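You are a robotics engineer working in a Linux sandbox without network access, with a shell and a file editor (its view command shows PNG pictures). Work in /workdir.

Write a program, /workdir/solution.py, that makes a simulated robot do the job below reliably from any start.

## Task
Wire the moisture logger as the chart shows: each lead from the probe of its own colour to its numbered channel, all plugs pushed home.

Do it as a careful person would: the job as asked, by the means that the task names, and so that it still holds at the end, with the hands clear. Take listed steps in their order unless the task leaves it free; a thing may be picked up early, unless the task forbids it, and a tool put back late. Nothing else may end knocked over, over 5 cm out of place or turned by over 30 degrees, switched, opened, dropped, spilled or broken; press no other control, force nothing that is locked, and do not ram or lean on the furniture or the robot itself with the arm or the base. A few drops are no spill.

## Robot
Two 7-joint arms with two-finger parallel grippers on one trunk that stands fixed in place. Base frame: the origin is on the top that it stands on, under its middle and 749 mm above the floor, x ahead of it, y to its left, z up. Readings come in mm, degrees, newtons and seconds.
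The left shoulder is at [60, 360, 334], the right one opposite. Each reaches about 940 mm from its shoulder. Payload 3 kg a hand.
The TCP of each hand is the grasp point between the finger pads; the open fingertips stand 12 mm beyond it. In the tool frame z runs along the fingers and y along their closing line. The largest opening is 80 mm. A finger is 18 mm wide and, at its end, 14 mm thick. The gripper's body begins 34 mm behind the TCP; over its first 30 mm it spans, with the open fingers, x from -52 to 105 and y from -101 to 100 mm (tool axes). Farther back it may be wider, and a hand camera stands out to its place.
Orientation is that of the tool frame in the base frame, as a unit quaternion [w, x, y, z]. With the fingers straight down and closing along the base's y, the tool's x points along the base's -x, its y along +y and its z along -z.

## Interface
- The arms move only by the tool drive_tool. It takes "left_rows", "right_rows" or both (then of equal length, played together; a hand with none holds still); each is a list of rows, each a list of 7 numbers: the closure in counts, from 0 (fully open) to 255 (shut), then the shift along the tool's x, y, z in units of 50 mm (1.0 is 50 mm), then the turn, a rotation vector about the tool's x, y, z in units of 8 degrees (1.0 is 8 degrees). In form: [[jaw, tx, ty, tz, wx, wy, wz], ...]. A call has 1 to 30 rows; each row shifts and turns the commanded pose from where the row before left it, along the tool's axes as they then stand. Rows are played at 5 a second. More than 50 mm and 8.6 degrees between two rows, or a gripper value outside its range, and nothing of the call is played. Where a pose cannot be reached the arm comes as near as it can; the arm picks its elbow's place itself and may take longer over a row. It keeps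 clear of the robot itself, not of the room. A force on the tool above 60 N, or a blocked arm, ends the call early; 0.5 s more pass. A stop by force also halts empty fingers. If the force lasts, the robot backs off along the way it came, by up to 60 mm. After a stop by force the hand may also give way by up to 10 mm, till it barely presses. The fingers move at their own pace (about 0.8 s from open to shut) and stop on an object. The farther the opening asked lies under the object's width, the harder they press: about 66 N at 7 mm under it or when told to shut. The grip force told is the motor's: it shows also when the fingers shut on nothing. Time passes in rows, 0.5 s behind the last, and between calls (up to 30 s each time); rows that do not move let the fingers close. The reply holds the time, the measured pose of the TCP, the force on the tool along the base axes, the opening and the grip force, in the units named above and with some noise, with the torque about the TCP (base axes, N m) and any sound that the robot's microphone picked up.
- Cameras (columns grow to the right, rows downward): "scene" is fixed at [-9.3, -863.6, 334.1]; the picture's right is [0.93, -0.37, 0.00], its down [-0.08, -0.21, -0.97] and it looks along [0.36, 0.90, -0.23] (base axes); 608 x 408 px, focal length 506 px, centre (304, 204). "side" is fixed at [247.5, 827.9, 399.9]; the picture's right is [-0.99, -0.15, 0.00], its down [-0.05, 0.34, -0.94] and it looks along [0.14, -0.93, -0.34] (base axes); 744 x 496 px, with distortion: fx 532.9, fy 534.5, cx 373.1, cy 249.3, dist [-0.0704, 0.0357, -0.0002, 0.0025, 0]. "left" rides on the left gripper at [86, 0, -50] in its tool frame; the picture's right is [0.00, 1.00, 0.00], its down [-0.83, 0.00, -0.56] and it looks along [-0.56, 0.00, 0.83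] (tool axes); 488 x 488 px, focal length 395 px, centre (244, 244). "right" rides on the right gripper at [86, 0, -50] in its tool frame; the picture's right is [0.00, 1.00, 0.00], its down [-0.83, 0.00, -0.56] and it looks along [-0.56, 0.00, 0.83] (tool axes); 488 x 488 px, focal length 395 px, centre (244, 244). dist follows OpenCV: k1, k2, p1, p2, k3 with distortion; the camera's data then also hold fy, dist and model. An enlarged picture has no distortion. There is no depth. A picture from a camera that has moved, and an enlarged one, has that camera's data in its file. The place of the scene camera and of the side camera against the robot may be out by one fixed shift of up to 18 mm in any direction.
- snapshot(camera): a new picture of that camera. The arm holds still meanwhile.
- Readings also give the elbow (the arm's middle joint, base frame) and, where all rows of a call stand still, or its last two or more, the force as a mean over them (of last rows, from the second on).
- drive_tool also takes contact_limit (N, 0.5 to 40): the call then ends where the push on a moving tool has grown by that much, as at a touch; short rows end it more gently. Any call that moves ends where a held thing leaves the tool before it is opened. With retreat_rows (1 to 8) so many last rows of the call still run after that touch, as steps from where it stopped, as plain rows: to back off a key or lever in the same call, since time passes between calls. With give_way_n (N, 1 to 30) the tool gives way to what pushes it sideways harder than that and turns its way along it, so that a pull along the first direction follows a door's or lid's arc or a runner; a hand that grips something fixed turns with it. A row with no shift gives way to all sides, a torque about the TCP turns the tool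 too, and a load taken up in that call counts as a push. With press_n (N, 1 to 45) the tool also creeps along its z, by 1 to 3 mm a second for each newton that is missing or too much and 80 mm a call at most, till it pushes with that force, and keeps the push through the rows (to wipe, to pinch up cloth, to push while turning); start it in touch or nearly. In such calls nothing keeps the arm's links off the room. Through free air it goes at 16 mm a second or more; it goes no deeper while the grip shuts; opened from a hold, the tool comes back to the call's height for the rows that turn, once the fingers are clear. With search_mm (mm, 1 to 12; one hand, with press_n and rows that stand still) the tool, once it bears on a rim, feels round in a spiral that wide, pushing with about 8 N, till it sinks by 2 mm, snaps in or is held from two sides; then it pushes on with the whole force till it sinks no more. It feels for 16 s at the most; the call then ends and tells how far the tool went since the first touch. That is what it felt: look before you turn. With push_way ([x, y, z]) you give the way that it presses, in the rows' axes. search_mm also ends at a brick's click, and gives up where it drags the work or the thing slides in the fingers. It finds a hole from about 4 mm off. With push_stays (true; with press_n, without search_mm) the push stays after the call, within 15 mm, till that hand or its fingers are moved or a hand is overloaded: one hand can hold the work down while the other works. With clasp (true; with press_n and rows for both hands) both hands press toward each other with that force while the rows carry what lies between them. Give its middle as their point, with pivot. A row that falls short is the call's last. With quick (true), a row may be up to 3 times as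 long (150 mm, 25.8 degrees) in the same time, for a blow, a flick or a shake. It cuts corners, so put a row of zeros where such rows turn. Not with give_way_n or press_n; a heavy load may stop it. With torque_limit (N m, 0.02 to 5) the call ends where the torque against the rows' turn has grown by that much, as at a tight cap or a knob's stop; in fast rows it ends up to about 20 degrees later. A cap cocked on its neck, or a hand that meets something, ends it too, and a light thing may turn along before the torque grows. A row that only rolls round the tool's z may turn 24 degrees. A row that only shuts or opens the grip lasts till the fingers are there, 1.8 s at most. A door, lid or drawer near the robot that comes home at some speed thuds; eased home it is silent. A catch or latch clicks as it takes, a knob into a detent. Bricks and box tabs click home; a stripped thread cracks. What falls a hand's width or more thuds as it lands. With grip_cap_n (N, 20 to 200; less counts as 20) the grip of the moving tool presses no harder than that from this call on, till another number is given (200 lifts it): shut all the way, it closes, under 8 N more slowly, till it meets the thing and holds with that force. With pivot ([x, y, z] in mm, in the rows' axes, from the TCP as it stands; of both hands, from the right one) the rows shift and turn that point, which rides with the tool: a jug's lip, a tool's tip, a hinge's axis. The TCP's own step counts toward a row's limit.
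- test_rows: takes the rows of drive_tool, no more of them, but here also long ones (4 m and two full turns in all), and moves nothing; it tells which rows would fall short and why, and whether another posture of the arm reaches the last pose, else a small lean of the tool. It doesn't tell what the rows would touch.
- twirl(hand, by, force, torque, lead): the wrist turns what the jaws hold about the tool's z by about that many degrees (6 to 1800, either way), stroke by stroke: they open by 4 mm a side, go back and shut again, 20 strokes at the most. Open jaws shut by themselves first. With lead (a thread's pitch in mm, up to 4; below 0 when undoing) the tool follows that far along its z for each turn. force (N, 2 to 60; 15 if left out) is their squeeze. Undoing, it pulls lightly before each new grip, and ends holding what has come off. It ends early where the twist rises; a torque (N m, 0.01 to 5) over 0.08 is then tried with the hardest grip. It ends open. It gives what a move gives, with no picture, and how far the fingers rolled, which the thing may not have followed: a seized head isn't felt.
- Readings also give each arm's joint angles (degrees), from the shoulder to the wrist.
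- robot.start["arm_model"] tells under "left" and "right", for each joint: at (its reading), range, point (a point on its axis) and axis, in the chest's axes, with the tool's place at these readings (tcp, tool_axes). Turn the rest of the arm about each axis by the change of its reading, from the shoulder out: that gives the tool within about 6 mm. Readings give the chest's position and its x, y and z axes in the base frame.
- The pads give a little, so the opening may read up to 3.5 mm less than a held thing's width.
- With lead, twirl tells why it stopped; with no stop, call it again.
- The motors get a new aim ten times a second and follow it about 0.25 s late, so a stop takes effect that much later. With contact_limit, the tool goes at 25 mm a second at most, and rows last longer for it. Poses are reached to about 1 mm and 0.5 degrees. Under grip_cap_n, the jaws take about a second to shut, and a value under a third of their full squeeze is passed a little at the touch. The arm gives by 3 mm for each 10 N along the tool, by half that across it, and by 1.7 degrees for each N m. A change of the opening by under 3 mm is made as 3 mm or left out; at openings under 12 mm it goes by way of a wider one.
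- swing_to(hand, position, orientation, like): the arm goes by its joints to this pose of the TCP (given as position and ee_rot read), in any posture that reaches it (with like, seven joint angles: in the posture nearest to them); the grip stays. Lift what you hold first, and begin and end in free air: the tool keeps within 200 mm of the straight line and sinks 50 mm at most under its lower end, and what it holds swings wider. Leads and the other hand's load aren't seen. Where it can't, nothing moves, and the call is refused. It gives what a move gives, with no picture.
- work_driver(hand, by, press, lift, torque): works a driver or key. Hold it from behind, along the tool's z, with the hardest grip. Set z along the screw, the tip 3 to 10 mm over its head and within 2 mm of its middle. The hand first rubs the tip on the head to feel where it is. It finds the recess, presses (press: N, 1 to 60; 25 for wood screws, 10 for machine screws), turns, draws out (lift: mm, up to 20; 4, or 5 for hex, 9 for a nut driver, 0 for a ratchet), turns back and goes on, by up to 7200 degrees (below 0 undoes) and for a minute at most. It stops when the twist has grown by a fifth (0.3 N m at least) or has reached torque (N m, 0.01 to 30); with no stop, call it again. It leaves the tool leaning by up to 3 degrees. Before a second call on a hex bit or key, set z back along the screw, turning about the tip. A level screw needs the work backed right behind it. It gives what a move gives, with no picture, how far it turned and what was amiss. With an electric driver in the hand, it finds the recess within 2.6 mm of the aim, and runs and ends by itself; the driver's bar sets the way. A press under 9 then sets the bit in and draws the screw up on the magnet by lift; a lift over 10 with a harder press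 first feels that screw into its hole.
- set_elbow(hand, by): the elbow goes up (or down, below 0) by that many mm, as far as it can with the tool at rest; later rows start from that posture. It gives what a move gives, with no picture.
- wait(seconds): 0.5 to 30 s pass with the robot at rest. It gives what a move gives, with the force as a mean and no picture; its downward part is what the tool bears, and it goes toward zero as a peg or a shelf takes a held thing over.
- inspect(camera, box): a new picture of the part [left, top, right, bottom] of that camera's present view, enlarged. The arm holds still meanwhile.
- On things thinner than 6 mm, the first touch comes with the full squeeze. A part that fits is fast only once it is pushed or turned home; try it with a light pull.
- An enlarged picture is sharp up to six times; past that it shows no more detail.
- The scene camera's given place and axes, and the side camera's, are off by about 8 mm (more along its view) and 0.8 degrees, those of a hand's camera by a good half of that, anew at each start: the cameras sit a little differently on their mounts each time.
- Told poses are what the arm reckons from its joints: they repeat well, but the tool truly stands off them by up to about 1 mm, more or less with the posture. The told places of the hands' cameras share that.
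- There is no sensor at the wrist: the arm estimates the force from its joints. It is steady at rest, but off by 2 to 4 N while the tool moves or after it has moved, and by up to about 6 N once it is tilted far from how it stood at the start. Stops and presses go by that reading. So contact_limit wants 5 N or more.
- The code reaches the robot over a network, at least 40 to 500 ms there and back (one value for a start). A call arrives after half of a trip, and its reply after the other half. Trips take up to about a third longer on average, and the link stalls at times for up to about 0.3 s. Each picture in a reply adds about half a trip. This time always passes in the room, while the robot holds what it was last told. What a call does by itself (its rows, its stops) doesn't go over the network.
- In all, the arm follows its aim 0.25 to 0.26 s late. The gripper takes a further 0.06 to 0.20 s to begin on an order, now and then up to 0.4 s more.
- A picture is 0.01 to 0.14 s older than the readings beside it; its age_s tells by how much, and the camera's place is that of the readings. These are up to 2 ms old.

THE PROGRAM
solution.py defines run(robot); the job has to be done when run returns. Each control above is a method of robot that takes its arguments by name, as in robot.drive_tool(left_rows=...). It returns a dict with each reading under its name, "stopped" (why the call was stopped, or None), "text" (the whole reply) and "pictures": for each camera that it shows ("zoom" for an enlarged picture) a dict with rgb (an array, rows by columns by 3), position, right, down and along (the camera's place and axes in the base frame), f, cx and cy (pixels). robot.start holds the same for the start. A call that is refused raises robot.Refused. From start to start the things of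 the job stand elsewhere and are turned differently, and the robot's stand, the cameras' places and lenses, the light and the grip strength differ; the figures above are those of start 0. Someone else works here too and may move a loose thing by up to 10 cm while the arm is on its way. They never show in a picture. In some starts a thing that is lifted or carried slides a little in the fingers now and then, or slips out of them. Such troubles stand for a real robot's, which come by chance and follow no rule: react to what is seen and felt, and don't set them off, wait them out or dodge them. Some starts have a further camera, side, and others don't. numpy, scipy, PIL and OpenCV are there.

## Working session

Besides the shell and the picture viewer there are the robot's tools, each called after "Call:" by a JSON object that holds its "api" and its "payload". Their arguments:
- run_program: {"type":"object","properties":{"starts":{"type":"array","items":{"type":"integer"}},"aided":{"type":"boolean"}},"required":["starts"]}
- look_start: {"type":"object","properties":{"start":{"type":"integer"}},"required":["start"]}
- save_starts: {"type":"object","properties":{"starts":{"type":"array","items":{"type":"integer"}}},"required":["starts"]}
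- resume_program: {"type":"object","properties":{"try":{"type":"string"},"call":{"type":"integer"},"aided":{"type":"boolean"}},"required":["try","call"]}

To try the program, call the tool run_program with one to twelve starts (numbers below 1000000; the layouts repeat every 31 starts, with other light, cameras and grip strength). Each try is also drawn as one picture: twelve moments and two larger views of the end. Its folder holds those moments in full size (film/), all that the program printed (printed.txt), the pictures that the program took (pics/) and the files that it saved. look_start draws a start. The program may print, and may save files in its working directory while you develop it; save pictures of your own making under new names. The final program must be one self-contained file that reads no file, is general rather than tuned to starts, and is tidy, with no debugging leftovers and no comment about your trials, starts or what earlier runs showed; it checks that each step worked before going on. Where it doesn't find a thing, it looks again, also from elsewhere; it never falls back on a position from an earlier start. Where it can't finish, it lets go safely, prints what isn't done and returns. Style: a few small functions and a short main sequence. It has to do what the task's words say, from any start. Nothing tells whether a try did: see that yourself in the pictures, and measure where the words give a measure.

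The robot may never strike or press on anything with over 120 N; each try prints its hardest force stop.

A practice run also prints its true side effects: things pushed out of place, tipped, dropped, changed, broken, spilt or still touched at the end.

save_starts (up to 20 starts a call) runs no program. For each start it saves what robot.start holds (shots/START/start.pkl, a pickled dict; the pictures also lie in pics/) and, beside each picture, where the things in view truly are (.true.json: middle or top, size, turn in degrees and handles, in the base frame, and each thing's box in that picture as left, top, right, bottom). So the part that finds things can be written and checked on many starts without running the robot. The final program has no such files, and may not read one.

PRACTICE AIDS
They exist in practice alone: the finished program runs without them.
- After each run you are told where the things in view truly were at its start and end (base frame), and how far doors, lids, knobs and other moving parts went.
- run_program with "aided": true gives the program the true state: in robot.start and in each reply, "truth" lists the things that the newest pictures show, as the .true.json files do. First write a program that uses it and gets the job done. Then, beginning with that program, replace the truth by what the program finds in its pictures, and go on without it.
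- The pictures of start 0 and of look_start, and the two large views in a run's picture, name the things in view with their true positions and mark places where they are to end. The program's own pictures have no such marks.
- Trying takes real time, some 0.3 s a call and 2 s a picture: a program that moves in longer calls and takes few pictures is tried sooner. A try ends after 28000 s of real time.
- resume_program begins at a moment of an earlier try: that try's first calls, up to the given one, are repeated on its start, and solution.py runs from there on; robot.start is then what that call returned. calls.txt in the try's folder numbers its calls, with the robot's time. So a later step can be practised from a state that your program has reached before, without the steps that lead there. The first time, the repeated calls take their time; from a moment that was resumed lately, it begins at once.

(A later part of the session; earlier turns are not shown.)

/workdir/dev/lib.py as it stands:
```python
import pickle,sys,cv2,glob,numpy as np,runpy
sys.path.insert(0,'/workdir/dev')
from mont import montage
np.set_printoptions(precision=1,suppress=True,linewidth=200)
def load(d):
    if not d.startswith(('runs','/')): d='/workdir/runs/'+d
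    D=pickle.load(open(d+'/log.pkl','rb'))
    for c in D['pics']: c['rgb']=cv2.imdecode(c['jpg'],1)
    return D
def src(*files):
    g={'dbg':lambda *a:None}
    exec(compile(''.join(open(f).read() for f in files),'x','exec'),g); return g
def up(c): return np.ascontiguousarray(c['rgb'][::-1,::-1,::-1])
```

Call:
{"api": "run_program", "payload": {"starts": [3100,3101,3102,3103,3104,3105,3106,3107,3108,3109,3110,3111]}}

```text
start 3100: the program ran to its end; ended at 2388 s after 1170 calls; force stops 0; side effects: none; picture: runs/039_start3100/film.png
truly, at the start (base frame, mm): red lead middle [428.0, -106.0, -6.0]; red plug middle [361.0, 152.0, -2.0], turned 21.0 degrees; red plug middle [434.0, -368.0, -2.0], turned 166.0 degrees; yellow lead middle [200.0, -17.0, -6.0]; yellow plug middle [172.0, 241.0, -2.0], turned -176.0 degrees; yellow plug middle [243.0, -276.0, -2.0], turned -4.0 degrees; green lead middle [434.0, 76.0, -6.0]; green plug middle [367.0, 327.0, -2.0], turned -150.0 degrees; green plug middle [499.0, -181.0, -2.0], turned 20.0 degrees; blue lead middle [318.0, -96.0, -6.0]; blue plug middle [282.0, 169.0, -2.0], turned -172.0 degrees; blue plug middle [357.0, -361.0, -2.0], turned 8.0 degrees; white lead middle [356.0, -72.0, -4.0]; white plug middle [324.0, 169.0, -2.0], turned -27.0 degrees; white plug middle [427.0, -312.0, -2.0], turned 171.0 degrees; black lead middle [247.0, 12.0, -6.0]
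truly, at the end (base frame, mm): red lead middle [336.0, 235.0, 15.0]; red plug middle [432.0, 417.0, 39.0], turned -83.0 degrees; red plug middle [472.0, 92.0, 39.0], turned -83.0 degrees; yellow lead middle [348.0, 152.0, 19.0]; yellow plug middle [443.0, 328.0, 39.0], turned 96.0 degrees; yellow plug middle [483.0, -3.0, 39.0], turned -84.0 degrees; green lead middle [351.0, 84.0, 15.0]; green plug middle [454.0, 239.0, 39.0], turned 97.0 degrees; green plug middle [489.0, -51.0, 39.0], turned 97.0 degrees; blue lead middle [373.0, -45.0, 18.0]; blue plug middle [466.0, 139.0, 39.0], turned -82.0 degrees; blue plug middle [507.0, -198.0, 39.0], turned -96.0 degrees; white lead middle [383.0, -138.0, 14.0]; white plug middle [477.0, 44.0, 39.0], turned -82.0 degrees; white plug middle [518.0, -287.0, 39.0], turned -85.0 degrees; black lead middle [384.0, -248.0, 13.0]

start 3101: the program ran to its end; ended at 2973 s after 1363 calls; force stops 0; side effects: none; picture: runs/039_start3101/film.png
truly, at the start (base frame, mm): red lead middle [334.0, 159.0, -2.0]; red plug middle [534.0, 326.0, 3.0], turned -53.0 degrees; red plug middle [138.0, -10.0, 3.0], turned 114.0 degrees; yellow lead middle [223.0, 251.0, -2.0]; yellow plug middle [369.0, 448.0, 3.0], turned 167.0 degrees; yellow plug middle [-7.0, 147.0, 3.0], turned -54.0 degrees; green lead middle [354.0, 32.0, 0.0]; green plug middle [531.0, 192.0, 3.0], turned -97.0 degrees; green plug middle [147.0, -92.0, 3.0], turned -88.0 degrees; blue lead middle [394.0, 261.0, -1.0]; blue plug middle [607.0, 423.0, 3.0], turned 128.0 degrees; blue plug middle [173.0, 109.0, 3.0], turned -57.0 degrees; white lead middle [432.0, 145.0, -2.0]; white plug middle [643.0, 294.0, 3.0], turned -77.0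 degrees; white plug middle [222.0, -13.0, 3.0], turned 115.0 degrees; black lead middle [261.0, 155.0, -2.0]
truly, at the end (base frame, mm): red lead middle [537.0, 229.0, 32.0]; red plug middle [732.0, 318.0, 44.0], turned -137.0 degrees; red plug middle [494.0, 93.0, 44.0], turned 44.0 degrees; yellow lead middle [478.0, 179.0, 28.0]; yellow plug middle [667.0, 256.0, 44.0], turned 43.0 degrees; yellow plug middle [425.0, 27.0, 44.0], turned -135.0 degrees; green lead middle [405.0, 177.0, 13.0]; green plug middle [602.0, 195.0, 44.0], turned 42.0 degrees; green plug middle [390.0, -6.0, 44.0], turned -137.0 degrees; blue lead middle [340.0, 85.0, 20.0]; blue plug middle [529.0, 126.0, 44.0], turned -136.0 degrees; blue plug middle [282.0, -108.0, 44.0], turned 43.0 degrees; white lead middle [318.0, 26.0, 34.0]; white plug middle [460.0, 60.0, 44.0], turned -137.0 degrees; white plug middle [217.0, -169.0, 44.0], turned 43.0 degrees; black lead middle [170.0, -43.0, 19.0]

start 3102: the program ran to its end; ended at 2886 s after 1385 calls; force stops 0; side effects: none; picture: runs/039_start3102/film.png
truly, at the start (base frame, mm): red lead middle [357.0, -50.0, -2.0]; red plug middle [342.0, 209.0, 3.0], turned -179.0 degrees; red plug middle [320.0, -308.0, 3.0], turned 177.0 degrees; yellow lead middle [178.0, -45.0, -2.0]; yellow plug middle [179.0, 152.0, 3.0], turned 130.0 degrees; yellow plug middle [179.0, -261.0, 3.0], turned -47.0 degrees; green lead middle [463.0, -44.0, -2.0]; green plug middle [451.0, 218.0, 3.0], turned 173.0 degrees; green plug middle [424.0, -302.0, 3.0], turned -27.0 degrees; blue lead middle [307.0, -72.0, -2.0]; blue plug middle [309.0, 179.0, 3.0], turned -166.0 degrees; blue plug middle [266.0, -319.0, 3.0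], turned 11.0 degrees; white lead middle [424.0, -86.0, -1.0]; white plug middle [399.0, 147.0, 3.0], turned 35.0 degrees; white plug middle [394.0, -338.0, 3.0], turned -162.0 degrees; black lead middle [242.0, -194.0, -2.0]
truly, at the end (base frame, mm): red lead middle [378.0, 149.0, 16.0]; red plug middle [500.0, 306.0, 44.0], turned -91.0 degrees; red plug middle [487.0, -21.0, 44.0], turned -92.0 degrees; yellow lead middle [377.0, 48.0, 22.0]; yellow plug middle [496.0, 216.0, 44.0], turned 86.0 degrees; yellow plug middle [483.0, -117.0, 44.0], turned 88.0 degrees; green lead middle [364.0, -18.0, 13.0]; green plug middle [492.0, 126.0, 44.0], turned -91.0 degrees; green plug middle [481.0, -165.0, 44.0], turned 88.0 degrees; blue lead middle [368.0, -140.0, 19.0]; blue plug middle [488.0, 26.0, 44.0], turned -91.0 degrees; blue plug middle [475.0, -313.0, 43.0], turned 89.0 degrees; white lead middle [363.0, -233.0, 18.0]; white plug middle [485.0, -69.0, 44.0], turned -92.0 degrees; white plug middle [471.0, -403.0, 44.0], turned -92.0 degrees; black lead middle [345.0, -348.0, 20.0]

start 3103: the program ran to its end; ended at 2954 s after 1490 calls; force stops 0; side effects: none; picture: runs/039_start3103/film.png
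truly, at the start (base frame, mm): red lead middle [437.0, -8.0, 3.0]; red plug middle [413.0, 245.0, 6.0], turned -16.0 degrees; red plug middle [482.0, -263.0, 6.0], turned 176.0 degrees; yellow lead middle [265.0, -222.0, 2.0]; yellow plug middle [259.0, 46.0, 6.0], turned 3.0 degrees; yellow plug middle [242.0, -488.0, 6.0], turned 169.0 degrees; green lead middle [405.0, -158.0, 2.0]; green plug middle [429.0, 105.0, 6.0], turned 165.0 degrees; green plug middle [369.0, -419.0, 6.0], turned -19.0 degrees; blue lead middle [311.0, -53.0, 2.0]; blue plug middle [342.0, 197.0, 6.0], turned -33.0 degrees; blue plug middle [298.0, -310.0, 6.0], turned 172.0 degrees; white lead middle [412.0, -159.0, 2.0]; white plug middle [359.0, 104.0, 6.0], turned -170.0 degrees; white plug middle [466.0, -414.0, 6.0], turned -4.0 degrees; black lead middle [232.0, -17.0, 2.0]
truly, at the end (base frame, mm): red lead middle [392.0, 87.0, 18.0]; red plug middle [459.0, 285.0, 47.0], turned 92.0 degrees; red plug middle [477.0, -42.0, 47.0], turned 93.0 degrees; yellow lead middle [362.0, 28.0, 19.0]; yellow plug middle [464.0, 196.0, 47.0], turned -87.0 degrees; yellow plug middle [482.0, -138.0, 47.0], turned -87.0 degrees; green lead middle [385.0, -61.0, 20.0]; green plug middle [469.0, 106.0, 47.0], turned -87.0 degrees; green plug middle [485.0, -186.0, 47.0], turned 92.0 degrees; blue lead middle [373.0, -167.0, 18.0]; blue plug middle [474.0, 6.0, 47.0], turned -80.0 degrees; blue plug middle [493.0, -333.0, 47.0], turned -88.0 degrees; white lead middle [383.0, -271.0, 20.0]; white plug middle [480.0, -90.0, 47.0], turned 92.0 degrees; white plug middle [498.0, -423.0, 47.0], turned 93.0 degrees; black lead middle [370.0, -391.0, 19.0]

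start 3104: the program ran to its end; ended at 2315 s after 1071 calls; force stops 0; side effects: none; picture: runs/039_start3104/film.png
truly, at the start (base frame, mm): red lead middle [308.0, -32.0, -2.0]; red plug middle [269.0, 215.0, 14.0], turned 40.0 degrees; red plug middle [295.0, -296.0, 0.0], turned -178.0 degrees; yellow lead middle [224.0, -31.0, -4.0]; yellow plug middle [185.0, 212.0, 0.0], turned -129.0 degrees; yellow plug middle [161.0, -289.0, 0.0], turned -21.0 degrees; green lead middle [408.0, -26.0, -4.0]; green plug middle [392.0, 215.0, 0.0], turned 158.0 degrees; green plug middle [412.0, -277.0, 0.0], turned 2.0 degrees; blue lead middle [317.0, -35.0, -1.0]; blue plug middle [306.0, 216.0, 0.0], turned -170.0 degrees; blue plug middle [231.0, -277.0, 0.0], turned -17.0 degrees; white lead middle [346.0, 63.0, -4.0]; white plug middle [365.0, 330.0, 0.0], turned -4.0 degrees; white plug middle [324.0, -204.0, 0.0], turned 175.0 degrees; black lead middle [243.0, -70.0, -4.0]
truly, at the end (base frame, mm): red lead middle [387.0, 223.0, 15.0]; red plug middle [519.0, 371.0, 41.0], turned -97.0 degrees; red plug middle [481.0, 45.0, 41.0], turned -97.0 degrees; yellow lead middle [376.0, 133.0, 17.0]; yellow plug middle [508.0, 282.0, 41.0], turned 82.0 degrees; yellow plug middle [470.0, -50.0, 42.0], turned -95.0 degrees; green lead middle [363.0, 65.0, 10.0]; green plug middle [498.0, 192.0, 41.0], turned 80.0 degrees; green plug middle [464.0, -98.0, 41.0], turned 83.0 degrees; blue lead middle [355.0, -65.0, 15.0]; blue plug middle [487.0, 93.0, 41.0], turned 82.0 degrees; blue plug middle [447.0, -245.0, 41.0], turned 83.0 degrees; white lead middle [356.0, -138.0, 15.0]; white plug middle [475.0, -2.0, 41.0], turned -95.0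 degrees; white plug middle [437.0, -334.0, 41.0], turned -97.0 degrees; black lead middle [319.0, -274.0, 28.0]

start 3105: the program ran to its end; ended at 8954 s after 4652 calls; force stops 1, the hardest at 60 N; side effects: none; picture: runs/039_start3105/film.png
truly, at the start (base frame, mm): red lead middle [448.0, -112.0, 1.0]; red plug middle [461.0, 156.0, 5.0], turned 0.0 degrees; red plug middle [445.0, -379.0, 5.0], turned -177.0 degrees; yellow lead middle [194.0, 95.0, 1.0]; yellow plug middle [242.0, 332.0, 5.0], turned -149.0 degrees; yellow plug middle [140.0, -150.0, 5.0], turned 16.0 degrees; green lead middle [418.0, 5.0, 1.0]; green plug middle [474.0, 257.0, 5.0], turned 148.0 degrees; green plug middle [409.0, -262.0, 5.0], turned -4.0 degrees; blue lead middle [299.0, -3.0, 1.0]; blue plug middle [345.0, 240.0, 5.0], turned 139.0 degrees; blue plug middle [253.0, -252.0, 5.0], turned -34.0 degrees; white lead middle [346.0, -103.0, 1.0]; white plug middle [326.0, 156.0, 5.0], turned 16.0 degrees; white plug middle [342.0, -359.0, 5.0], turned -151.0 degrees; black lead middle [266.0, 123.0, 2.0]
truly, at the end (base frame, mm): red lead middle [411.0, 165.0, 29.0]; red plug middle [495.0, 362.0, 46.0], turned -92.0 degrees; red plug middle [476.0, 35.0, 47.0], turned 87.0 degrees; yellow lead middle [387.0, 85.0, 19.0]; yellow plug middle [490.0, 272.0, 46.0], turned 85.0 degrees; yellow plug middle [471.0, -61.0, 46.0], turned 179.0 degrees; green lead middle [363.0, 25.0, 20.0]; green plug middle [485.0, 182.0, 46.0], turned -93.0 degrees; green plug middle [468.0, -109.0, 46.0], turned -93.0 degrees; blue lead middle [395.0, -49.0, 27.0]; blue plug middle [479.0, 83.0, 47.0], turned 84.0 degrees; blue plug middle [460.0,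 -257.0, 46.0], turned -90.0 degrees; white lead middle [367.0, -168.0, 27.0]; white plug middle [474.0, -13.0, 47.0], turned -94.0 degrees; white plug middle [455.0, -347.0, 46.0], turned -94.0 degrees; black lead middle [357.0, -306.0, 29.0]

start 3106: the program ran to its end; ended at 3386 s after 1630 calls; force stops 0; side effects: none; picture: runs/039_start3106/film.png
truly, at the start (base frame, mm): red lead middle [411.0, 81.0, -2.0]; red plug middle [365.0, 345.0, 2.0], turned 10.0 degrees; red plug middle [456.0, -183.0, 2.0], turned -171.0 degrees; yellow lead middle [173.0, -12.0, -2.0]; yellow plug middle [150.0, 226.0, 2.0], turned 141.0 degrees; yellow plug middle [166.0, -247.0, 2.0], turned -43.0 degrees; green lead middle [440.0, -27.0, -1.0]; green plug middle [456.0, 230.0, 2.0], turned -178.0 degrees; green plug middle [457.0, -292.0, 2.0], turned 4.0 degrees; blue lead middle [389.0, -158.0, -1.0]; blue plug middle [234.0, 24.0, 2.0], turned 71.0 degrees; blue plug middle [418.0, -414.0, 2.0], turned 179.0 degrees; white lead middle [387.0, 1.0, -2.0]; white plug middle [336.0, 261.0, 2.0], turned 23.0 degrees; white plug middle [381.0, -264.0, 2.0], turned 167.0 degrees; black lead middle [228.0, -121.0, -2.0]
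truly, at the end (base frame, mm): red lead middle [353.0, 214.0, 19.0]; red plug middle [466.0, 374.0, 43.0], turned -88.0 degrees; red plug middle [475.0, 46.0, 43.0], turned -88.0 degrees; yellow lead middle [357.0, 107.0, 22.0]; yellow plug middle [469.0, 284.0, 43.0], turned 89.0 degrees; yellow plug middle [477.0, -50.0, 43.0], turned 90.0 degrees; green lead middle [358.0, 65.0, 14.0]; green plug middle [471.0, 194.0, 43.0], turned 90.0 degrees; green plug middle [479.0, -98.0, 43.0], turned -88.0 degrees; blue lead middle [409.0, -82.0, 23.0]; blue plug middle [474.0, 94.0, 43.0], turned 92.0 degrees; blue plug middle [483.0, -246.0, 43.0], turned 91.0 degrees; white lead middle [371.0, -159.0, 18.0]; white plug middle [476.0, -2.0, 43.0], turned -87.0 degrees; white plug middle [485.0, -336.0, 43.0], turned -89.0 degrees; black lead middle [356.0, -291.0, 17.0]

start 3107: the program ran to its end; ended at 2958 s after 1393 calls; force stops 0; side effects: none; picture: runs/039_start3107/film.png
truly, at the start (base frame, mm): red lead middle [337.0, -185.0, -5.0]; red plug middle [314.0, 81.0, 0.0], turned 10.0 degrees; red plug middle [345.0, -451.0, 0.0], turned -179.0 degrees; yellow lead middle [198.0, -10.0, -5.0]; yellow plug middle [196.0, 257.0, 0.0], turned -173.0 degrees; yellow plug middle [208.0, -278.0, 0.0], turned 0.0 degrees; green lead middle [456.0, -178.0, -5.0]; green plug middle [405.0, 83.0, 0.0], turned -162.0 degrees; green plug middle [445.0, -441.0, 0.0], turned -14.0 degrees; blue lead middle [296.0, -151.0, -5.0]; blue plug middle [278.0, 113.0, 0.0], turned -167.0 degrees; blue plug middle [319.0, -413.0, 0.0], turned 15.0 degrees; white lead middle [362.0, -101.0, -5.0]; white plug middle [369.0, 153.0, 0.0], turned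 -40.0 degrees; white plug middle [379.0, -368.0, 0.0], turned -176.0 degrees; black lead middle [225.0, -131.0, -2.0]
truly, at the end (base frame, mm): red lead middle [383.0, 119.0, 18.0]; red plug middle [454.0, 306.0, 41.0], turned 94.0 degrees; red plug middle [477.0, -21.0, 41.0], turned -83.0 degrees; yellow lead middle [358.0, 44.0, 14.0]; yellow plug middle [460.0, 217.0, 41.0], turned 92.0 degrees; yellow plug middle [484.0, -116.0, 41.0], turned -86.0 degrees; green lead middle [366.0, -52.0, 12.0]; green plug middle [467.0, 127.0, 41.0], turned -86.0 degrees; green plug middle [487.0, -164.0, 41.0], turned -87.0 degrees; blue lead middle [373.0, -152.0, 15.0]; blue plug middle [474.0, 27.0, 41.0], turned -85.0 degrees; blue plug middle [497.0, -312.0, 40.0], turned -89.0 degrees; white lead middle [395.0, -229.0, 18.0]; white plug middle [480.0, -69.0, 41.0], turned -86.0 degrees; white plug middle [504.0, -402.0, 41.0], turned 94.0 degrees; black lead middle [401.0, -353.0, 38.0]

start 3108: the program ran to its end; ended at 2666 s after 1180 calls; force stops 0; side effects: none; picture: runs/039_start3108/film.png
truly, at the start (base frame, mm): red lead middle [424.0, 16.0, 2.0]; red plug middle [391.0, 258.0, 4.0], turned -122.0 degrees; red plug middle [378.0, -243.0, 4.0], turned -178.0 degrees; yellow lead middle [264.0, 113.0, 0.0]; yellow plug middle [240.0, 373.0, 4.0], turned 178.0 degrees; yellow plug middle [271.0, -142.0, 4.0], turned -17.0 degrees; green lead middle [443.0, 44.0, 0.0]; green plug middle [444.0, 301.0, 4.0], turned -175.0 degrees; green plug middle [469.0, -184.0, 4.0], turned -117.0 degrees; blue lead middle [349.0, 12.0, 0.0]; blue plug middle [295.0, 264.0, 4.0], turned -172.0 degrees; blue plug middle [315.0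, -245.0, 4.0], turned -13.0 degrees; white lead middle [399.0, -72.0, 0.0]; white plug middle [356.0, 193.0, 4.0], turned 9.0 degrees; white plug middle [441.0, -337.0, 4.0], turned -171.0 degrees; black lead middle [196.0, 22.0, 0.0]
truly, at the end (base frame, mm): red lead middle [428.0, 203.0, 36.0]; red plug middle [471.0, 409.0, 45.0], turned 95.0 degrees; red plug middle [498.0, 83.0, 45.0], turned 96.0 degrees; yellow lead middle [378.0, 147.0, 19.0]; yellow plug middle [478.0, 320.0, 45.0], turned 94.0 degrees; yellow plug middle [505.0, -13.0, 45.0], turned -87.0 degrees; green lead middle [380.0, 98.0, 14.0]; green plug middle [486.0, 230.0, 45.0], turned 88.0 degrees; green plug middle [509.0, -61.0, 45.0], turned -94.0 degrees; blue lead middle [396.0, -49.0, 17.0]; blue plug middle [494.0, 131.0, 45.0], turned -84.0 degrees; blue plug middle [521.0, -208.0, 45.0], turned -88.0 degrees; white lead middle [433.0, -104.0, 29.0]; white plug middle [501.0, 35.0, 45.0], turned -86.0 degrees; white plug middle [528.0, -298.0, 45.0], turned -87.0 degrees; black lead middle [397.0, -259.0, 19.0]

start 3109: the program ran to its end; ended at 2538 s after 1228 calls; force stops 0; side effects: none; picture: runs/039_start3109/film.png
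truly, at the start (base frame, mm): red lead middle [435.0, 46.0, -3.0]; red plug middle [383.0, 294.0, 2.0], turned 35.0 degrees; red plug middle [410.0, -212.0, 2.0], turned 167.0 degrees; yellow lead middle [220.0, 6.0, -3.0]; yellow plug middle [201.0, 271.0, 2.0], turned -169.0 degrees; yellow plug middle [184.0, -256.0, 2.0], turned -21.0 degrees; green lead middle [421.0, -85.0, -2.0]; green plug middle [429.0, 173.0, 2.0], turned -162.0 degrees; green plug middle [381.0, -345.0, 2.0], turned -2.0 degrees; blue lead middle [343.0, -153.0, -2.0]; blue plug middle [304.0, 103.0, 2.0], turned -160.0 degrees; blue plug middle [319.0, -413.0, 2.0], turned 4.0 degrees; white lead middle [356.0, -113.0, -1.0]; white plug middle [345.0, 146.0, 2.0], turned 0.0 degrees; white plug middle [269.0, -350.0, 2.0], turned 143.0 degrees; black lead middle [265.0, 37.0, -3.0]
truly, at the end (base frame, mm): red lead middle [370.0, 144.0, 16.0]; red plug middle [475.0, 324.0, 43.0], turned -91.0 degrees; red plug middle [465.0, -4.0, 43.0], turned -93.0 degrees; yellow lead middle [351.0, 72.0, 17.0]; yellow plug middle [472.0, 234.0, 43.0], turned 3.0 degrees; yellow plug middle [462.0, -100.0, 43.0], turned -92.0 degrees; green lead middle [349.0, 19.0, 15.0]; green plug middle [469.0, 144.0, 43.0], turned -91.0 degrees; green plug middle [460.0, -148.0, 43.0], turned -92.0 degrees; blue lead middle [352.0, -126.0, 14.0]; blue plug middle [466.0, 44.0, 43.0], turned 87.0 degrees; blue plug middle [455.0, -296.0, 42.0], turned 90.0 degrees; white lead middle [363.0, -206.0, 22.0]; white plug middle [463.0, -52.0, 42.0], turned -92.0 degrees; white plug middle [453.0, -386.0, 43.0], turned -92.0 degrees; black lead middle [340.0, -329.0, 33.0]

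start 3110: the program ran to its end; ended at 2668 s after 1303 calls; force stops 0; side effects: none; picture: runs/039_start3110/film.png
truly, at the start (base frame, mm): red lead middle [418.0, 213.0, -1.0]; red plug middle [572.0, 420.0, 3.0], turned -6.0 degrees; red plug middle [221.0, 33.0, 3.0], turned 138.0 degrees; yellow lead middle [342.0, 319.0, 0.0]; yellow plug middle [486.0, 535.0, 3.0], turned 140.0 degrees; yellow plug middle [171.0, 131.0, 3.0], turned -64.0 degrees; green lead middle [321.0, -12.0, -1.0]; green plug middle [530.0, 153.0, 3.0], turned -45.0 degrees; green plug middle [138.0, -198.0, 3.0], turned 117.0 degrees; blue lead middle [304.0, 157.0, -1.0]; blue plug middle [470.0, 362.0, 3.0], turned 153.0 degrees; blue plug middle [142.0, -51.0, 3.0], turned -32.0 degrees; white lead middle [400.0, 78.0, 0.0]; white plug middle [572.0, 274.0, 3.0], turned -36.0 degrees; white plug middle [173.0, -51.0, 3.0], turned 115.0 degrees; black lead middle [220.0, 115.0, -2.0]
truly, at the end (base frame, mm): red lead middle [527.0, 252.0, 32.0]; red plug middle [725.0, 344.0, 44.0], turned -130.0 degrees; red plug middle [498.0, 108.0, 44.0], turned -134.0 degrees; yellow lead middle [467.0, 203.0, 26.0]; yellow plug middle [663.0, 279.0, 44.0], turned 46.0 degrees; yellow plug middle [432.0, 39.0, 44.0], turned -135.0 degrees; green lead middle [419.0, 193.0, 13.0]; green plug middle [601.0, 214.0, 44.0], turned -134.0 degrees; green plug middle [398.0, 4.0, 44.0], turned -134.0 degrees; blue lead middle [328.0, 83.0, 16.0]; blue plug middle [531.0, 142.0, 44.0], turned -133.0 degrees; blue plug middle [296.0, -103.0, 44.0], turned -149.0 degrees; white lead middle [318.0, 36.0, 29.0]; white plug middle [465.0, 73.0, 44.0], turned 45.0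 degrees; white plug middle [233.0, -167.0, 44.0], turned 45.0 degrees; black lead middle [176.0, -51.0, 20.0]

start 3111: the program ran to its end; ended at 3879 s after 1623 calls; force stops 1, the hardest at 104 N; side effects: none; picture: runs/039_start3111/film.png
truly, at the start (base frame, mm): red lead middle [401.0, -17.0, -1.0]; red plug middle [406.0, 251.0, 3.0], turned -1.0 degrees; red plug middle [395.0, -285.0, 3.0], turned 178.0 degrees; yellow lead middle [180.0, -10.0, 0.0]; yellow plug middle [303.0, 207.0, 3.0], turned 178.0 degrees; yellow plug middle [157.0, -257.0, 3.0], turned 26.0 degrees; green lead middle [424.0, -134.0, -1.0]; green plug middle [433.0, 132.0, 3.0], turned -170.0 degrees; green plug middle [379.0, -396.0, 3.0], turned -14.0 degrees; blue lead middle [316.0, -140.0, 0.0]; blue plug middle [310.0, 102.0, 3.0], turned -131.0 degrees; blue plug middle [269.0, -395.0, 3.0], turned 5.0 degrees; white lead middle [340.0, -54.0, -1.0]; white plug middle [350.0, 214.0, 3.0], turned -2.0 degrees; white plug middle [329.0, -322.0, 3.0], turned 177.0 degrees; black lead middle [193.0, -81.0, -1.0]
truly, at the end (base frame, mm): red lead middle [347.0, 88.0, 17.0]; red plug middle [458.0, 261.0, 44.0], turned -92.0 degrees; red plug middle [447.0, -67.0, 44.0], turned -92.0 degrees; yellow lead middle [338.0, 11.0, 19.0]; yellow plug middle [455.0, 171.0, 44.0], turned 89.0 degrees; yellow plug middle [444.0, -162.0, 44.0], turned 88.0 degrees; green lead middle [337.0, -63.0, 15.0]; green plug middle [452.0, 81.0, 44.0], turned 88.0 degrees; green plug middle [443.0, -210.0, 44.0], turned -93.0 degrees; blue lead middle [332.0, -184.0, 20.0]; blue plug middle [449.0, -19.0, 44.0], turned 88.0 degrees; blue plug middle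 [438.0, -359.0, 44.0], turned 88.0 degrees; white lead middle [357.0, -275.0, 19.0]; white plug middle [446.0, -115.0, 44.0], turned 87.0 degrees; white plug middle [435.0, -448.0, 44.0], turned 88.0 degrees; black lead middle [322.0, -399.0, 14.0]
```

```bash
cd /workdir; for d in runs/039_*; do echo "$d: $(cat $d/printed.txt | head -5)"; done; ls runs/039_start3111 runs/039_start3111/film; ls runs/039_start3111/pics | wc -l; head -c 1500 runs/039_start3111/calls.txt; cat dev/end.py
```

```text
runs/039_start3100: 
runs/039_start3101: 
runs/039_start3102: 
runs/039_start3103: 
runs/039_start3104: 
runs/039_start3105: 
runs/039_start3106: 
runs/039_start3107: 
runs/039_start3108: 
runs/039_start3109: 
runs/039_start3110: 
runs/039_start3111: 
runs/039_start3111:
calls.txt
film
film.png
pics
printed.txt
solution.py

runs/039_start3111/film:
00_0s.png
01_72s.png
02_148s.png
03_338s.png
04_670s.png
05_940s.png
06_1292s.png
07_1798s.png
08_2458s.png
09_2870s.png
10_3351s.png
11_3879s.png
454
1 1.3 s drive_tool
2 2.6 s drive_tool
3 4.7 s swing_to
4 5.8 s drive_tool
5 6.2 s snapshot
6 9.0 s swing_to
7 10.2 s drive_tool
8 10.6 s snapshot
9 13.5 s swing_to
10 15.6 s swing_to
11 17.1 s drive_tool
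12 18.3 s drive_tool
13 18.7 s snapshot
14 20.7 s drive_tool
15 23.1 s swing_to
16 24.6 s drive_tool
17 25.7 s drive_tool
18 26.2 s snapshot
19 28.1 s drive_tool
20 30.6 s swing_to
21 32.3 s drive_tool
22 33.5 s drive_tool
23 33.9 s snapshot
24 36.2 s drive_tool
25 38.2 s swing_to
26 39.7 s drive_tool
27 40.9 s drive_tool
28 41.4 s snapshot
29 43.3 s drive_tool
30 45.7 s swing_to
31 47.2 s drive_tool
32 48.4 s drive_tool
33 48.8 s snapshot
34 50.7 s drive_tool
35 53.5 s swing_to
36 54.6 s drive_tool
37 55.0 s snapshot
38 58.2 s swing_to
39 61.6 s swing_to
40 63.2 s drive_tool
41 64.3 s drive_tool
42 64.7 s snapshot
43 66.8 s drive_tool
44 69.5 s swing_to
45 71.0 s drive_tool
46 72.1 s drive_tool
47 72.5 s snapshot
48 74.6 s drive_tool
49 77.2 s swing_to
50 79.0 s drive_tool
51 80.1 s drive_tool
52 80.6 s snapshot
53 83.0 s drive_tool
54 84.8 s swing_to
55 86.4 s drive_tool
56 87.5 s drive_tool
57 87.9 s snapshot
58 89.9 s drive_tool
59 92.4 s swing_to
60 93.9 s drive_tool
61 95.0 s drive_tool
62 95.5 s snapshot
63 97.4 s drive_tool
64 99.3 s swing_to
65 100.4 s drive_tool
66 100.8 s snapshot
67 103.9 s swing_to
68 105.6 s drive_tool
69 106.8 s drive_tool
70 107.2 s snapshot
71 109.4 s drive_tool
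72 112.8 s swing_to
73 116.0 s swing_to
74 117.7 s drive_tool
75 118.9 s drive_tofrom lib import *
ims=[];lab=[]
for d in sys.argv[2:]:
    for c in load(d)['pics']:
        if c['tag']=='end': ims.append(up(c)[60:400]); lab.append(d)
montage(ims,3 if len(ims)<=12 else 6,'v/b.png',float(sys.argv[1]),lab)
```

View /workdir/runs/039_start3111/film.png

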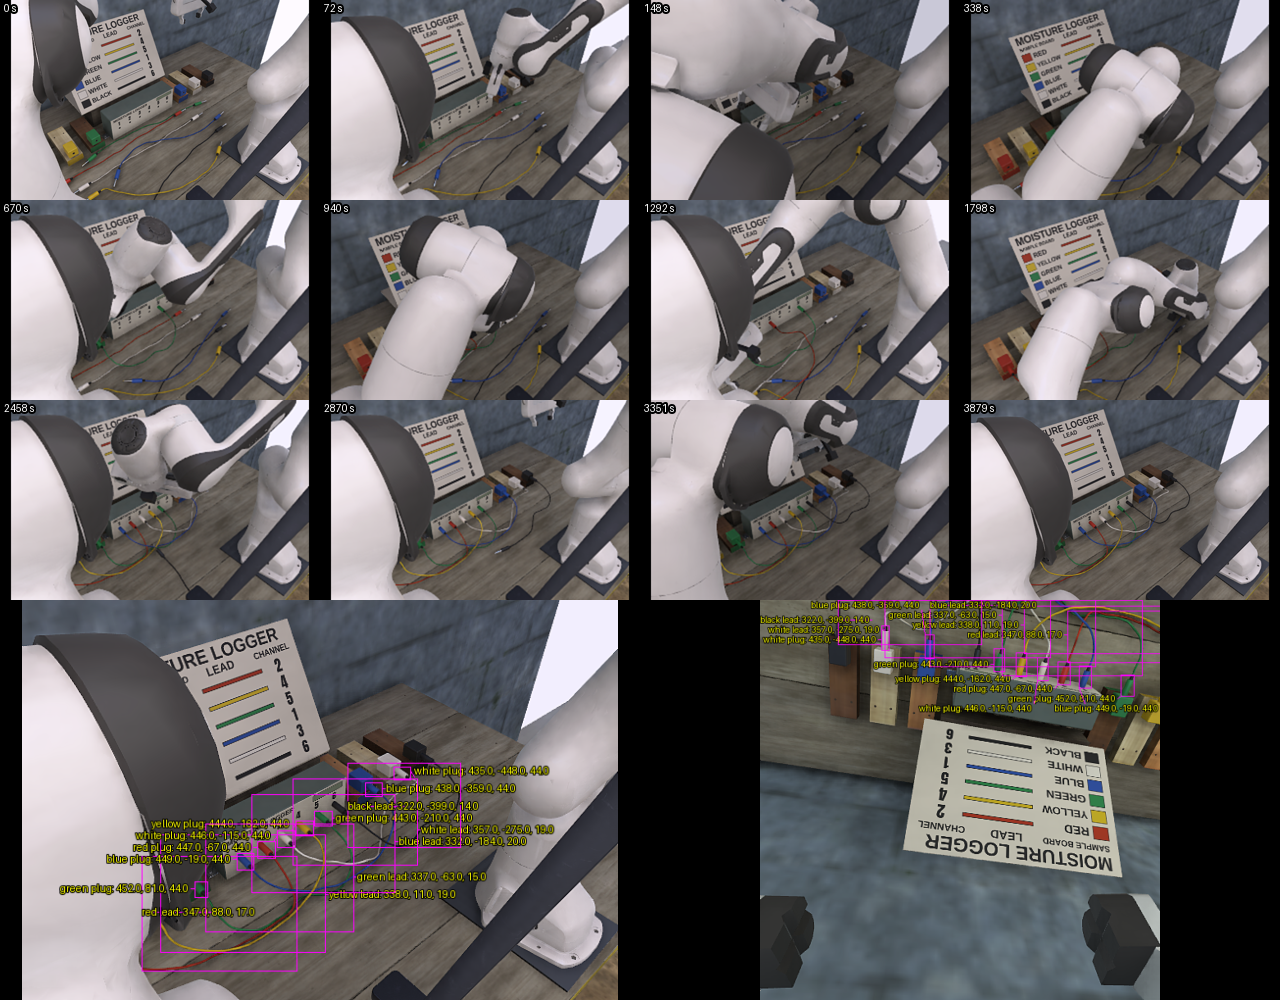

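```bash
cd /workdir && grep -v 's drive_tool$\|s swing_to$\|s snapshot$\|s test_rows$' runs/039_start3111/calls.txt | cut -c1-200 | grep -v 'grown by\|contact' | head -30; echo; grep -v 's drive_tool$\|s swing_to$\|s snapshot$\|s test_rows$' runs/039_start3111/calls.txt | wc -l; ls runs/039_start3111/pics | head; ls -la --time-style=full-iso runs/039_*/film.png | awk '{print $7,$9}'; ls runs | tail -40 | head -28
```

```text
0
000_left.json
000_left.png
000_right.json
000_right.png
000_scene.json
000_scene.png
000_side.json
000_side.png
006_left.json
006_left.png
00:00:00.000000000 runs/039_start3100/film.png
00:00:00.000000000 runs/039_start3101/film.png
00:00:00.000000000 runs/039_start3102/film.png
00:00:00.000000000 runs/039_start3103/film.png
00:00:00.000000000 runs/039_start3104/film.png
00:00:00.000000000 runs/039_start3105/film.png
00:00:00.000000000 runs/039_start3106/film.png
00:00:00.000000000 runs/039_start3107/film.png
00:00:00.000000000 runs/039_start3108/film.png
00:00:00.000000000 runs/039_start3109/film.png
00:00:00.000000000 runs/039_start3110/film.png
00:00:00.000000000 runs/039_start3111/film.png
031_start151
031_start153
032_start131
033_start124
034_start129
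034_start133
034_start135
034_start136
034_start137
034_start138
034_start139
034_start140
034_start141
034_start142
034_start143
034_start145
035_start144
035_start146
035_start147
035_start148
035_start149
035_start152
035_start154
035_start156
035_start162
035_start165
035_start169
035_start184
```

```bash
cd /workdir && cat > dev/seq.py <<'EOF'
"""seq.py RUN [from to]: compact call pattern of a final-build try, one line per stretch between drape checks"""
import sys,json,glob,os,numpy as np
d='runs/'+sys.argv[1]; a,b=(map(int,sys.argv[2:4]) if len(sys.argv)>3 else (0,10**9))
L=[l.split() for l in open(d+'/calls.txt')]
pics=sorted([p for p in glob.glob(d+'/pics/*.json') if not os.path.basename(p).startswith('000')],key=lambda p:int(os.path.basename(p).split('_')[0]))
k=0;t0=0;line=[];first=1
for n,t,_,name in L:
    n=int(n);t=float(t)
    if name=='snapshot':
        c=json.load(open(pics[k])) if k<len(pics) else None;k+=1
        line.append('[%s %s]'%(os.path.basename(pics[k-1])[:-5].replace('_left','L').replace('_right','R'),','.join('%d'%v for v in c['position'])) if c else '[?]')
        if a<=n<=b and (len(line)>int(os.environ.get('MIN',0))): print(first,' '.join(line))
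        line=[];first=n+1
    else: line.append({'drive_tool':'','swing_to':'S','test_rows':'T'}[name]+('%.0f'%(t-t0) if t-t0>2.95 else '%.1f'%(t-t0)))
    t0=t
EOF
MIN=9 python3 dev/seq.py 039_start3111
```

```text
102 4 S2.0 T0.4 2.1 4 2.4 1.4 1.1 12 1.4 2.2 1.5 13 1.2 [144L 315,87,407]
133 4 S3 T0.4 2.4 3 2.2 1.8 1.1 14 1.5 2.3 1.5 12 1.6 [180L 330,-15,426]
164 4 S2.3 T0.5 2.5 3 2.1 1.6 1.1 13 1.5 2.3 1.5 13 1.6 [215L 377,-240,426]
195 3 S2.7 T0.5 2.1 4 2.4 1.4 1.1 12 1.5 5 2.0 2.0 1.9 2.0 1.9 1.9 1.9 2.0 1.7 1.7 1.3 2.3 1.5 12 1.6 [262L 312,-174,360]
238 4 S1.9 T0.4 2.1 4 2.4 1.4 1.1 12 1.4 2.2 1.5 13 1.4 [295L 268,-10,386]
269 3 S2.0 T0.5 2.1 4 2.2 1.4 1.2 18 1.6 7 2.0 1.9 1.9 2.0 1.9 1.9 2.0 1.9 1.9 2.0 1.9 1.8 1.7 1.3 2.3 1.5 11 1.2 [345L 512,78,397]
316 4 S3 T0.5 2.1 4 2.1 1.4 1.1 10 1.5 2.3 1.5 13 1.2 [379R 278,42,387]
346 4 S4 T0.4 2.2 4 2.5 1.3 1.1 11 1.5 2.3 1.5 13 1.1 [410R 327,99,387]
377 5 S6 T0.4 2.1 3 2.1 1.9 1.1 10 1.5 2.3 1.5 13 1.4 [443L 244,-208,357]
408 3 S4 T0.4 2.3 4 2.4 1.3 1.1 17 1.5 6 1.9 2.0 1.9 1.9 2.0 1.9 1.9 1.8 1.7 1.4 2.2 1.4 11 1.6 [487L 336,-62,360]
451 4 S5 T0.4 2.2 3 2.4 1.5 1.1 10 1.3 2.3 1.5 12 1.4 [521R 276,263,388]
481 4 S6 T0.4 2.4 3 2.1 1.6 1.1 10 1.3 2.3 1.5 14 1.5 [552R 354,72,359]
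511 4 S2.9 T0.5 2.3 4 2.3 1.5 1.1 12 1.2 1.3 2.3 1.6 13 1.3 [584R 182,-22,388]
542 4 S2.6 T0.4 2.4 3 2.3 1.5 1.2 9 1.5 2.3 1.5 13 1.3 [615R 207,102,427]
572 3 S2.2 T0.4 2.1 4 2.1 1.4 1.1 15 1.6 7 1.9 1.7 1.7 1.4 2.3 1.5 12 1.6 [651R 305,185,376]
607 3 S3 T0.4 2.2 4 2.3 1.3 1.2 21 1.6 7 1.4 8 1.9 1.9 1.9 2.0 1.9 2.0 1.9 1.9 1.8 1.7 1.3 2.3 1.6 11 1.6 [697R 337,-111,357]
651 2.9 S2.0 T0.5 S1.1 T0.4 S5 S4 T0.5 2.1 4 2.4 1.4 1.2 15 1.5 1.3 2.3 1.5 13 1.1 [734L 274,-22,386]
688 4 S2.2 T0.5 2.1 3 2.3 1.9 1.1 10 2.3 2.2 1.5 12 1.5 [766L 183,-79,386]
720 2.9 S2.0 T0.4 2.1 4 2.4 1.4 1.1 29 1.5 5 1.9 2.0 1.9 1.9 1.9 2.0 2.0 1.9 1.9 2.0 1.7 1.7 1.8 2.2 1.5 11 1.7 [813R 502,-449,387]
765 3 S4 T0.4 3 4 3 1.3 1.1 12 1.6 5 2.0 1.9 1.9 2.0 1.9 1.9 2.0 2.0 1.9 1.9 1.9 2.0 1.7 1.8 1.8 1.7 1.5 2.3 1.5 14 1.6 [863L 252,-209,361]
814 2.9 S1.7 T0.5 2.1 4 2.4 1.3 1.1 13 1.5 6 2.0 1.9 1.9 2.0 1.9 1.9 2.0 1.9 1.9 1.7 1.8 1.3 2.3 1.5 11 1.6 [908L 504,-20,406]
858 4 S2.1 T0.4 2.9 4 2.4 1.3 1.1 15 1.5 1.4 2.2 1.5 13 1.4 [941L 234,44,387]
890 3 S4 T0.4 2.3 4 2.1 1.4 1.1 14 1.5 6 1.9 2.0 1.9 1.9 1.9 2.0 1.9 1.9 2.0 1.9 2.0 1.7 1.7 1.3 2.3 1.6 11 1.6 [988L 334,-158,362]
937 2.9 S4 T0.4 2.1 4 2.5 1.3 1.1 13 1.6 4 1.9 2.0 1.9 1.9 2.0 1.9 2.0 1.9 1.9 1.9 1.8 1.8 1.7 1.3 2.3 1.5 11 1.6 [1036R 349,159,388]
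983 8 S1.5 T0.5 2.3 3 2.5 1.5 2.0 15 1.3 2.3 1.5 12 1.3 [1068L 213,-105,426]
1014 7 S2.6 T0.4 2.2 4 2.5 1.3 1.1 10 1.3 2.3 1.5 13 1.1 [1099L 196,-68,387]
1046 2.7 S3 T0.4 2.2 4 2.5 1.3 1.2 34 1.5 14 1.9 2.0 1.9 1.9 2.0 1.9 1.9 2.0 1.9 1.9 1.9 2.0 1.9 2.0 1.9 2.0 1.9 33 1.4 2.3 1.5 13 1.7 [1153R 214,-70,410]
1097 2.8 S3 T0.4 2.1 4 2.4 1.3 1.2 18 1.6 18 2.0 1.9 1.9 2.0 2.0 1.9 1.9 17 1.3 2.2 1.6 13 1.7 [1195L 360,-72,398]
1139 2.7 S2.3 T0.4 2.7 4 2.6 2.0 1.2 36 1.6 4 1.9 2.0 1.9 1.9 2.0 1.9 1.9 1.9 1.9 2.0 1.9 1.7 1.9 2.3 1.3 11 1.6 [1241R 361,-537,411]
1184 2.7 S2.8 T0.4 2.2 4 2.3 1.4 1.1 13 1.5 5 1.9 1.9 1.9 2.0 1.9 1.9 2.0 1.9 1.9 2.0 1.9 1.9 1.8 1.7 1.7 1.4 2.2 1.5 12 1.6 [1290L 466,-192,397]
1218 S4 S2.9 1.9 4 1.3 1.9 2.0 2.4 1.9 1.9 2.0 1.9 1.9 1.9 2.0 1.9 1.9 1.9 1.8 1.7 1.9 1.9 2.0 1.9 2.0 1.9 1.9 2.0 1.7 1.7 1.5 2.3 1.5 12 1.3 [1329R 290,194,375]
1256 S2.8 1.9 4 1.3 1.9 2.5 1.9 1.9 2.0 1.9 1.9 2.0 1.9 1.8 1.7 1.9 1.9 2.0 1.9 1.9 2.0 1.7 1.7 1.4 2.3 1.5 11 1.3 [1360R 310,-109,362]
1287 S7 2.0 4 2.0 1.9 2.0 1.9 1.7 2.0 1.9 2.0 1.9 2.5 1.9 1.9 2.0 1.7 1.8 1.7 1.9 2.0 1.9 1.9 2.0 1.9 1.7 1.4 2.2 1.4 11 1.4 [1395R 485,-448,386]
1321 S7 1.9 4 1.3 2.0 1.9 1.9 2.0 1.9 1.9 1.9 2.0 1.7 1.9 2.0 1.9 1.7 1.8 1.7 1.9 2.0 1.9 1.9 2.0 1.9 1.9 1.8 1.7 2.5 2.0 2.3 1.6 11 1.6 [1432R 332,172,388]
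1358 S4 2.1 4 1.3 1.9 2.0 1.9 1.9 2.0 1.9 1.9 2.0 1.7 1.9 2.0 1.7 1.8 1.3 2.3 1.5 11 1.7 [1457R 331,-536,408]
1383 S3 S2.9 2.1 4 1.4 1.9 1.9 1.9 2.0 1.9 1.9 2.0 1.9 1.9 1.9 2.0 1.7 1.8 1.7 2.0 1.9 1.9 1.9 1.9 2.0 1.9 1.7 1.8 1.7 2.3 1.5 11 1.3 [1494L 295,-183,361]
1419 S6 2.0 4 1.4 1.9 2.0 1.9 1.9 2.0 1.9 1.9 2.0 2.0 1.7 1.8 2.0 2.0 2.0 1.9 2.0 1.9 1.8 1.7 1.4 2.2 1.6 11 1.7 [1525L 493,77,398]
1450 S6 2.0 4 1.3 2.0 1.9 1.9 2.0 1.9 1.9 2.0 1.9 1.9 1.8 1.7 1.7 1.9 2.0 1.9 1.9 2.0 2.0 1.7 2.5 2.5 2.2 1.6 11 1.7 [1558L 312,-61,360]
1482 S2.2 2.1 4 1.3 1.9 1.9 1.9 2.0 1.9 2.0 1.9 2.5 2.0 1.9 1.9 2.0 1.8 1.7 1.9 2.0 1.9 1.9 1.9 2.0 1.9 1.9 1.8 1.7 1.7 1.4 2.3 1.7 13 1.3 [1595L 236,-214,360]
1519 S6 2.0 4 1.4 1.9 1.9 2.0 1.9 2.0 1.9 2.0 1.9 1.9 1.8 1.7 1.7 2.0 1.9 2.0 1.9 1.9 2.0 1.7 1.7 1.4 2.2 1.5 11 1.1 [1628L 479,-19,408]
1551 S6 1.9 4 1.3 2.0 1.9 1.9 2.0 1.9 2.0 1.9 1.9 1.9 2.0 1.7 1.7 1.8 1.9 1.9 1.9 2.0 1.9 2.0 1.9 1.7 1.8 1.8 1.5 2.3 1.5 11 1.4 [1663L 308,-156,361]
1586 S6 1.9 4 1.4 2.0 2.0 1.9 2.0 1.9 2.0 1.9 1.9 2.0 1.9 1.9 2.0 1.7 1.7 1.7 1.9 2.0 1.9 2.0 1.9 1.9 1.9 2.0 1.7 1.7 1.4 2.2 1.4 12 1.4 [1700L 449,-201,398]
```

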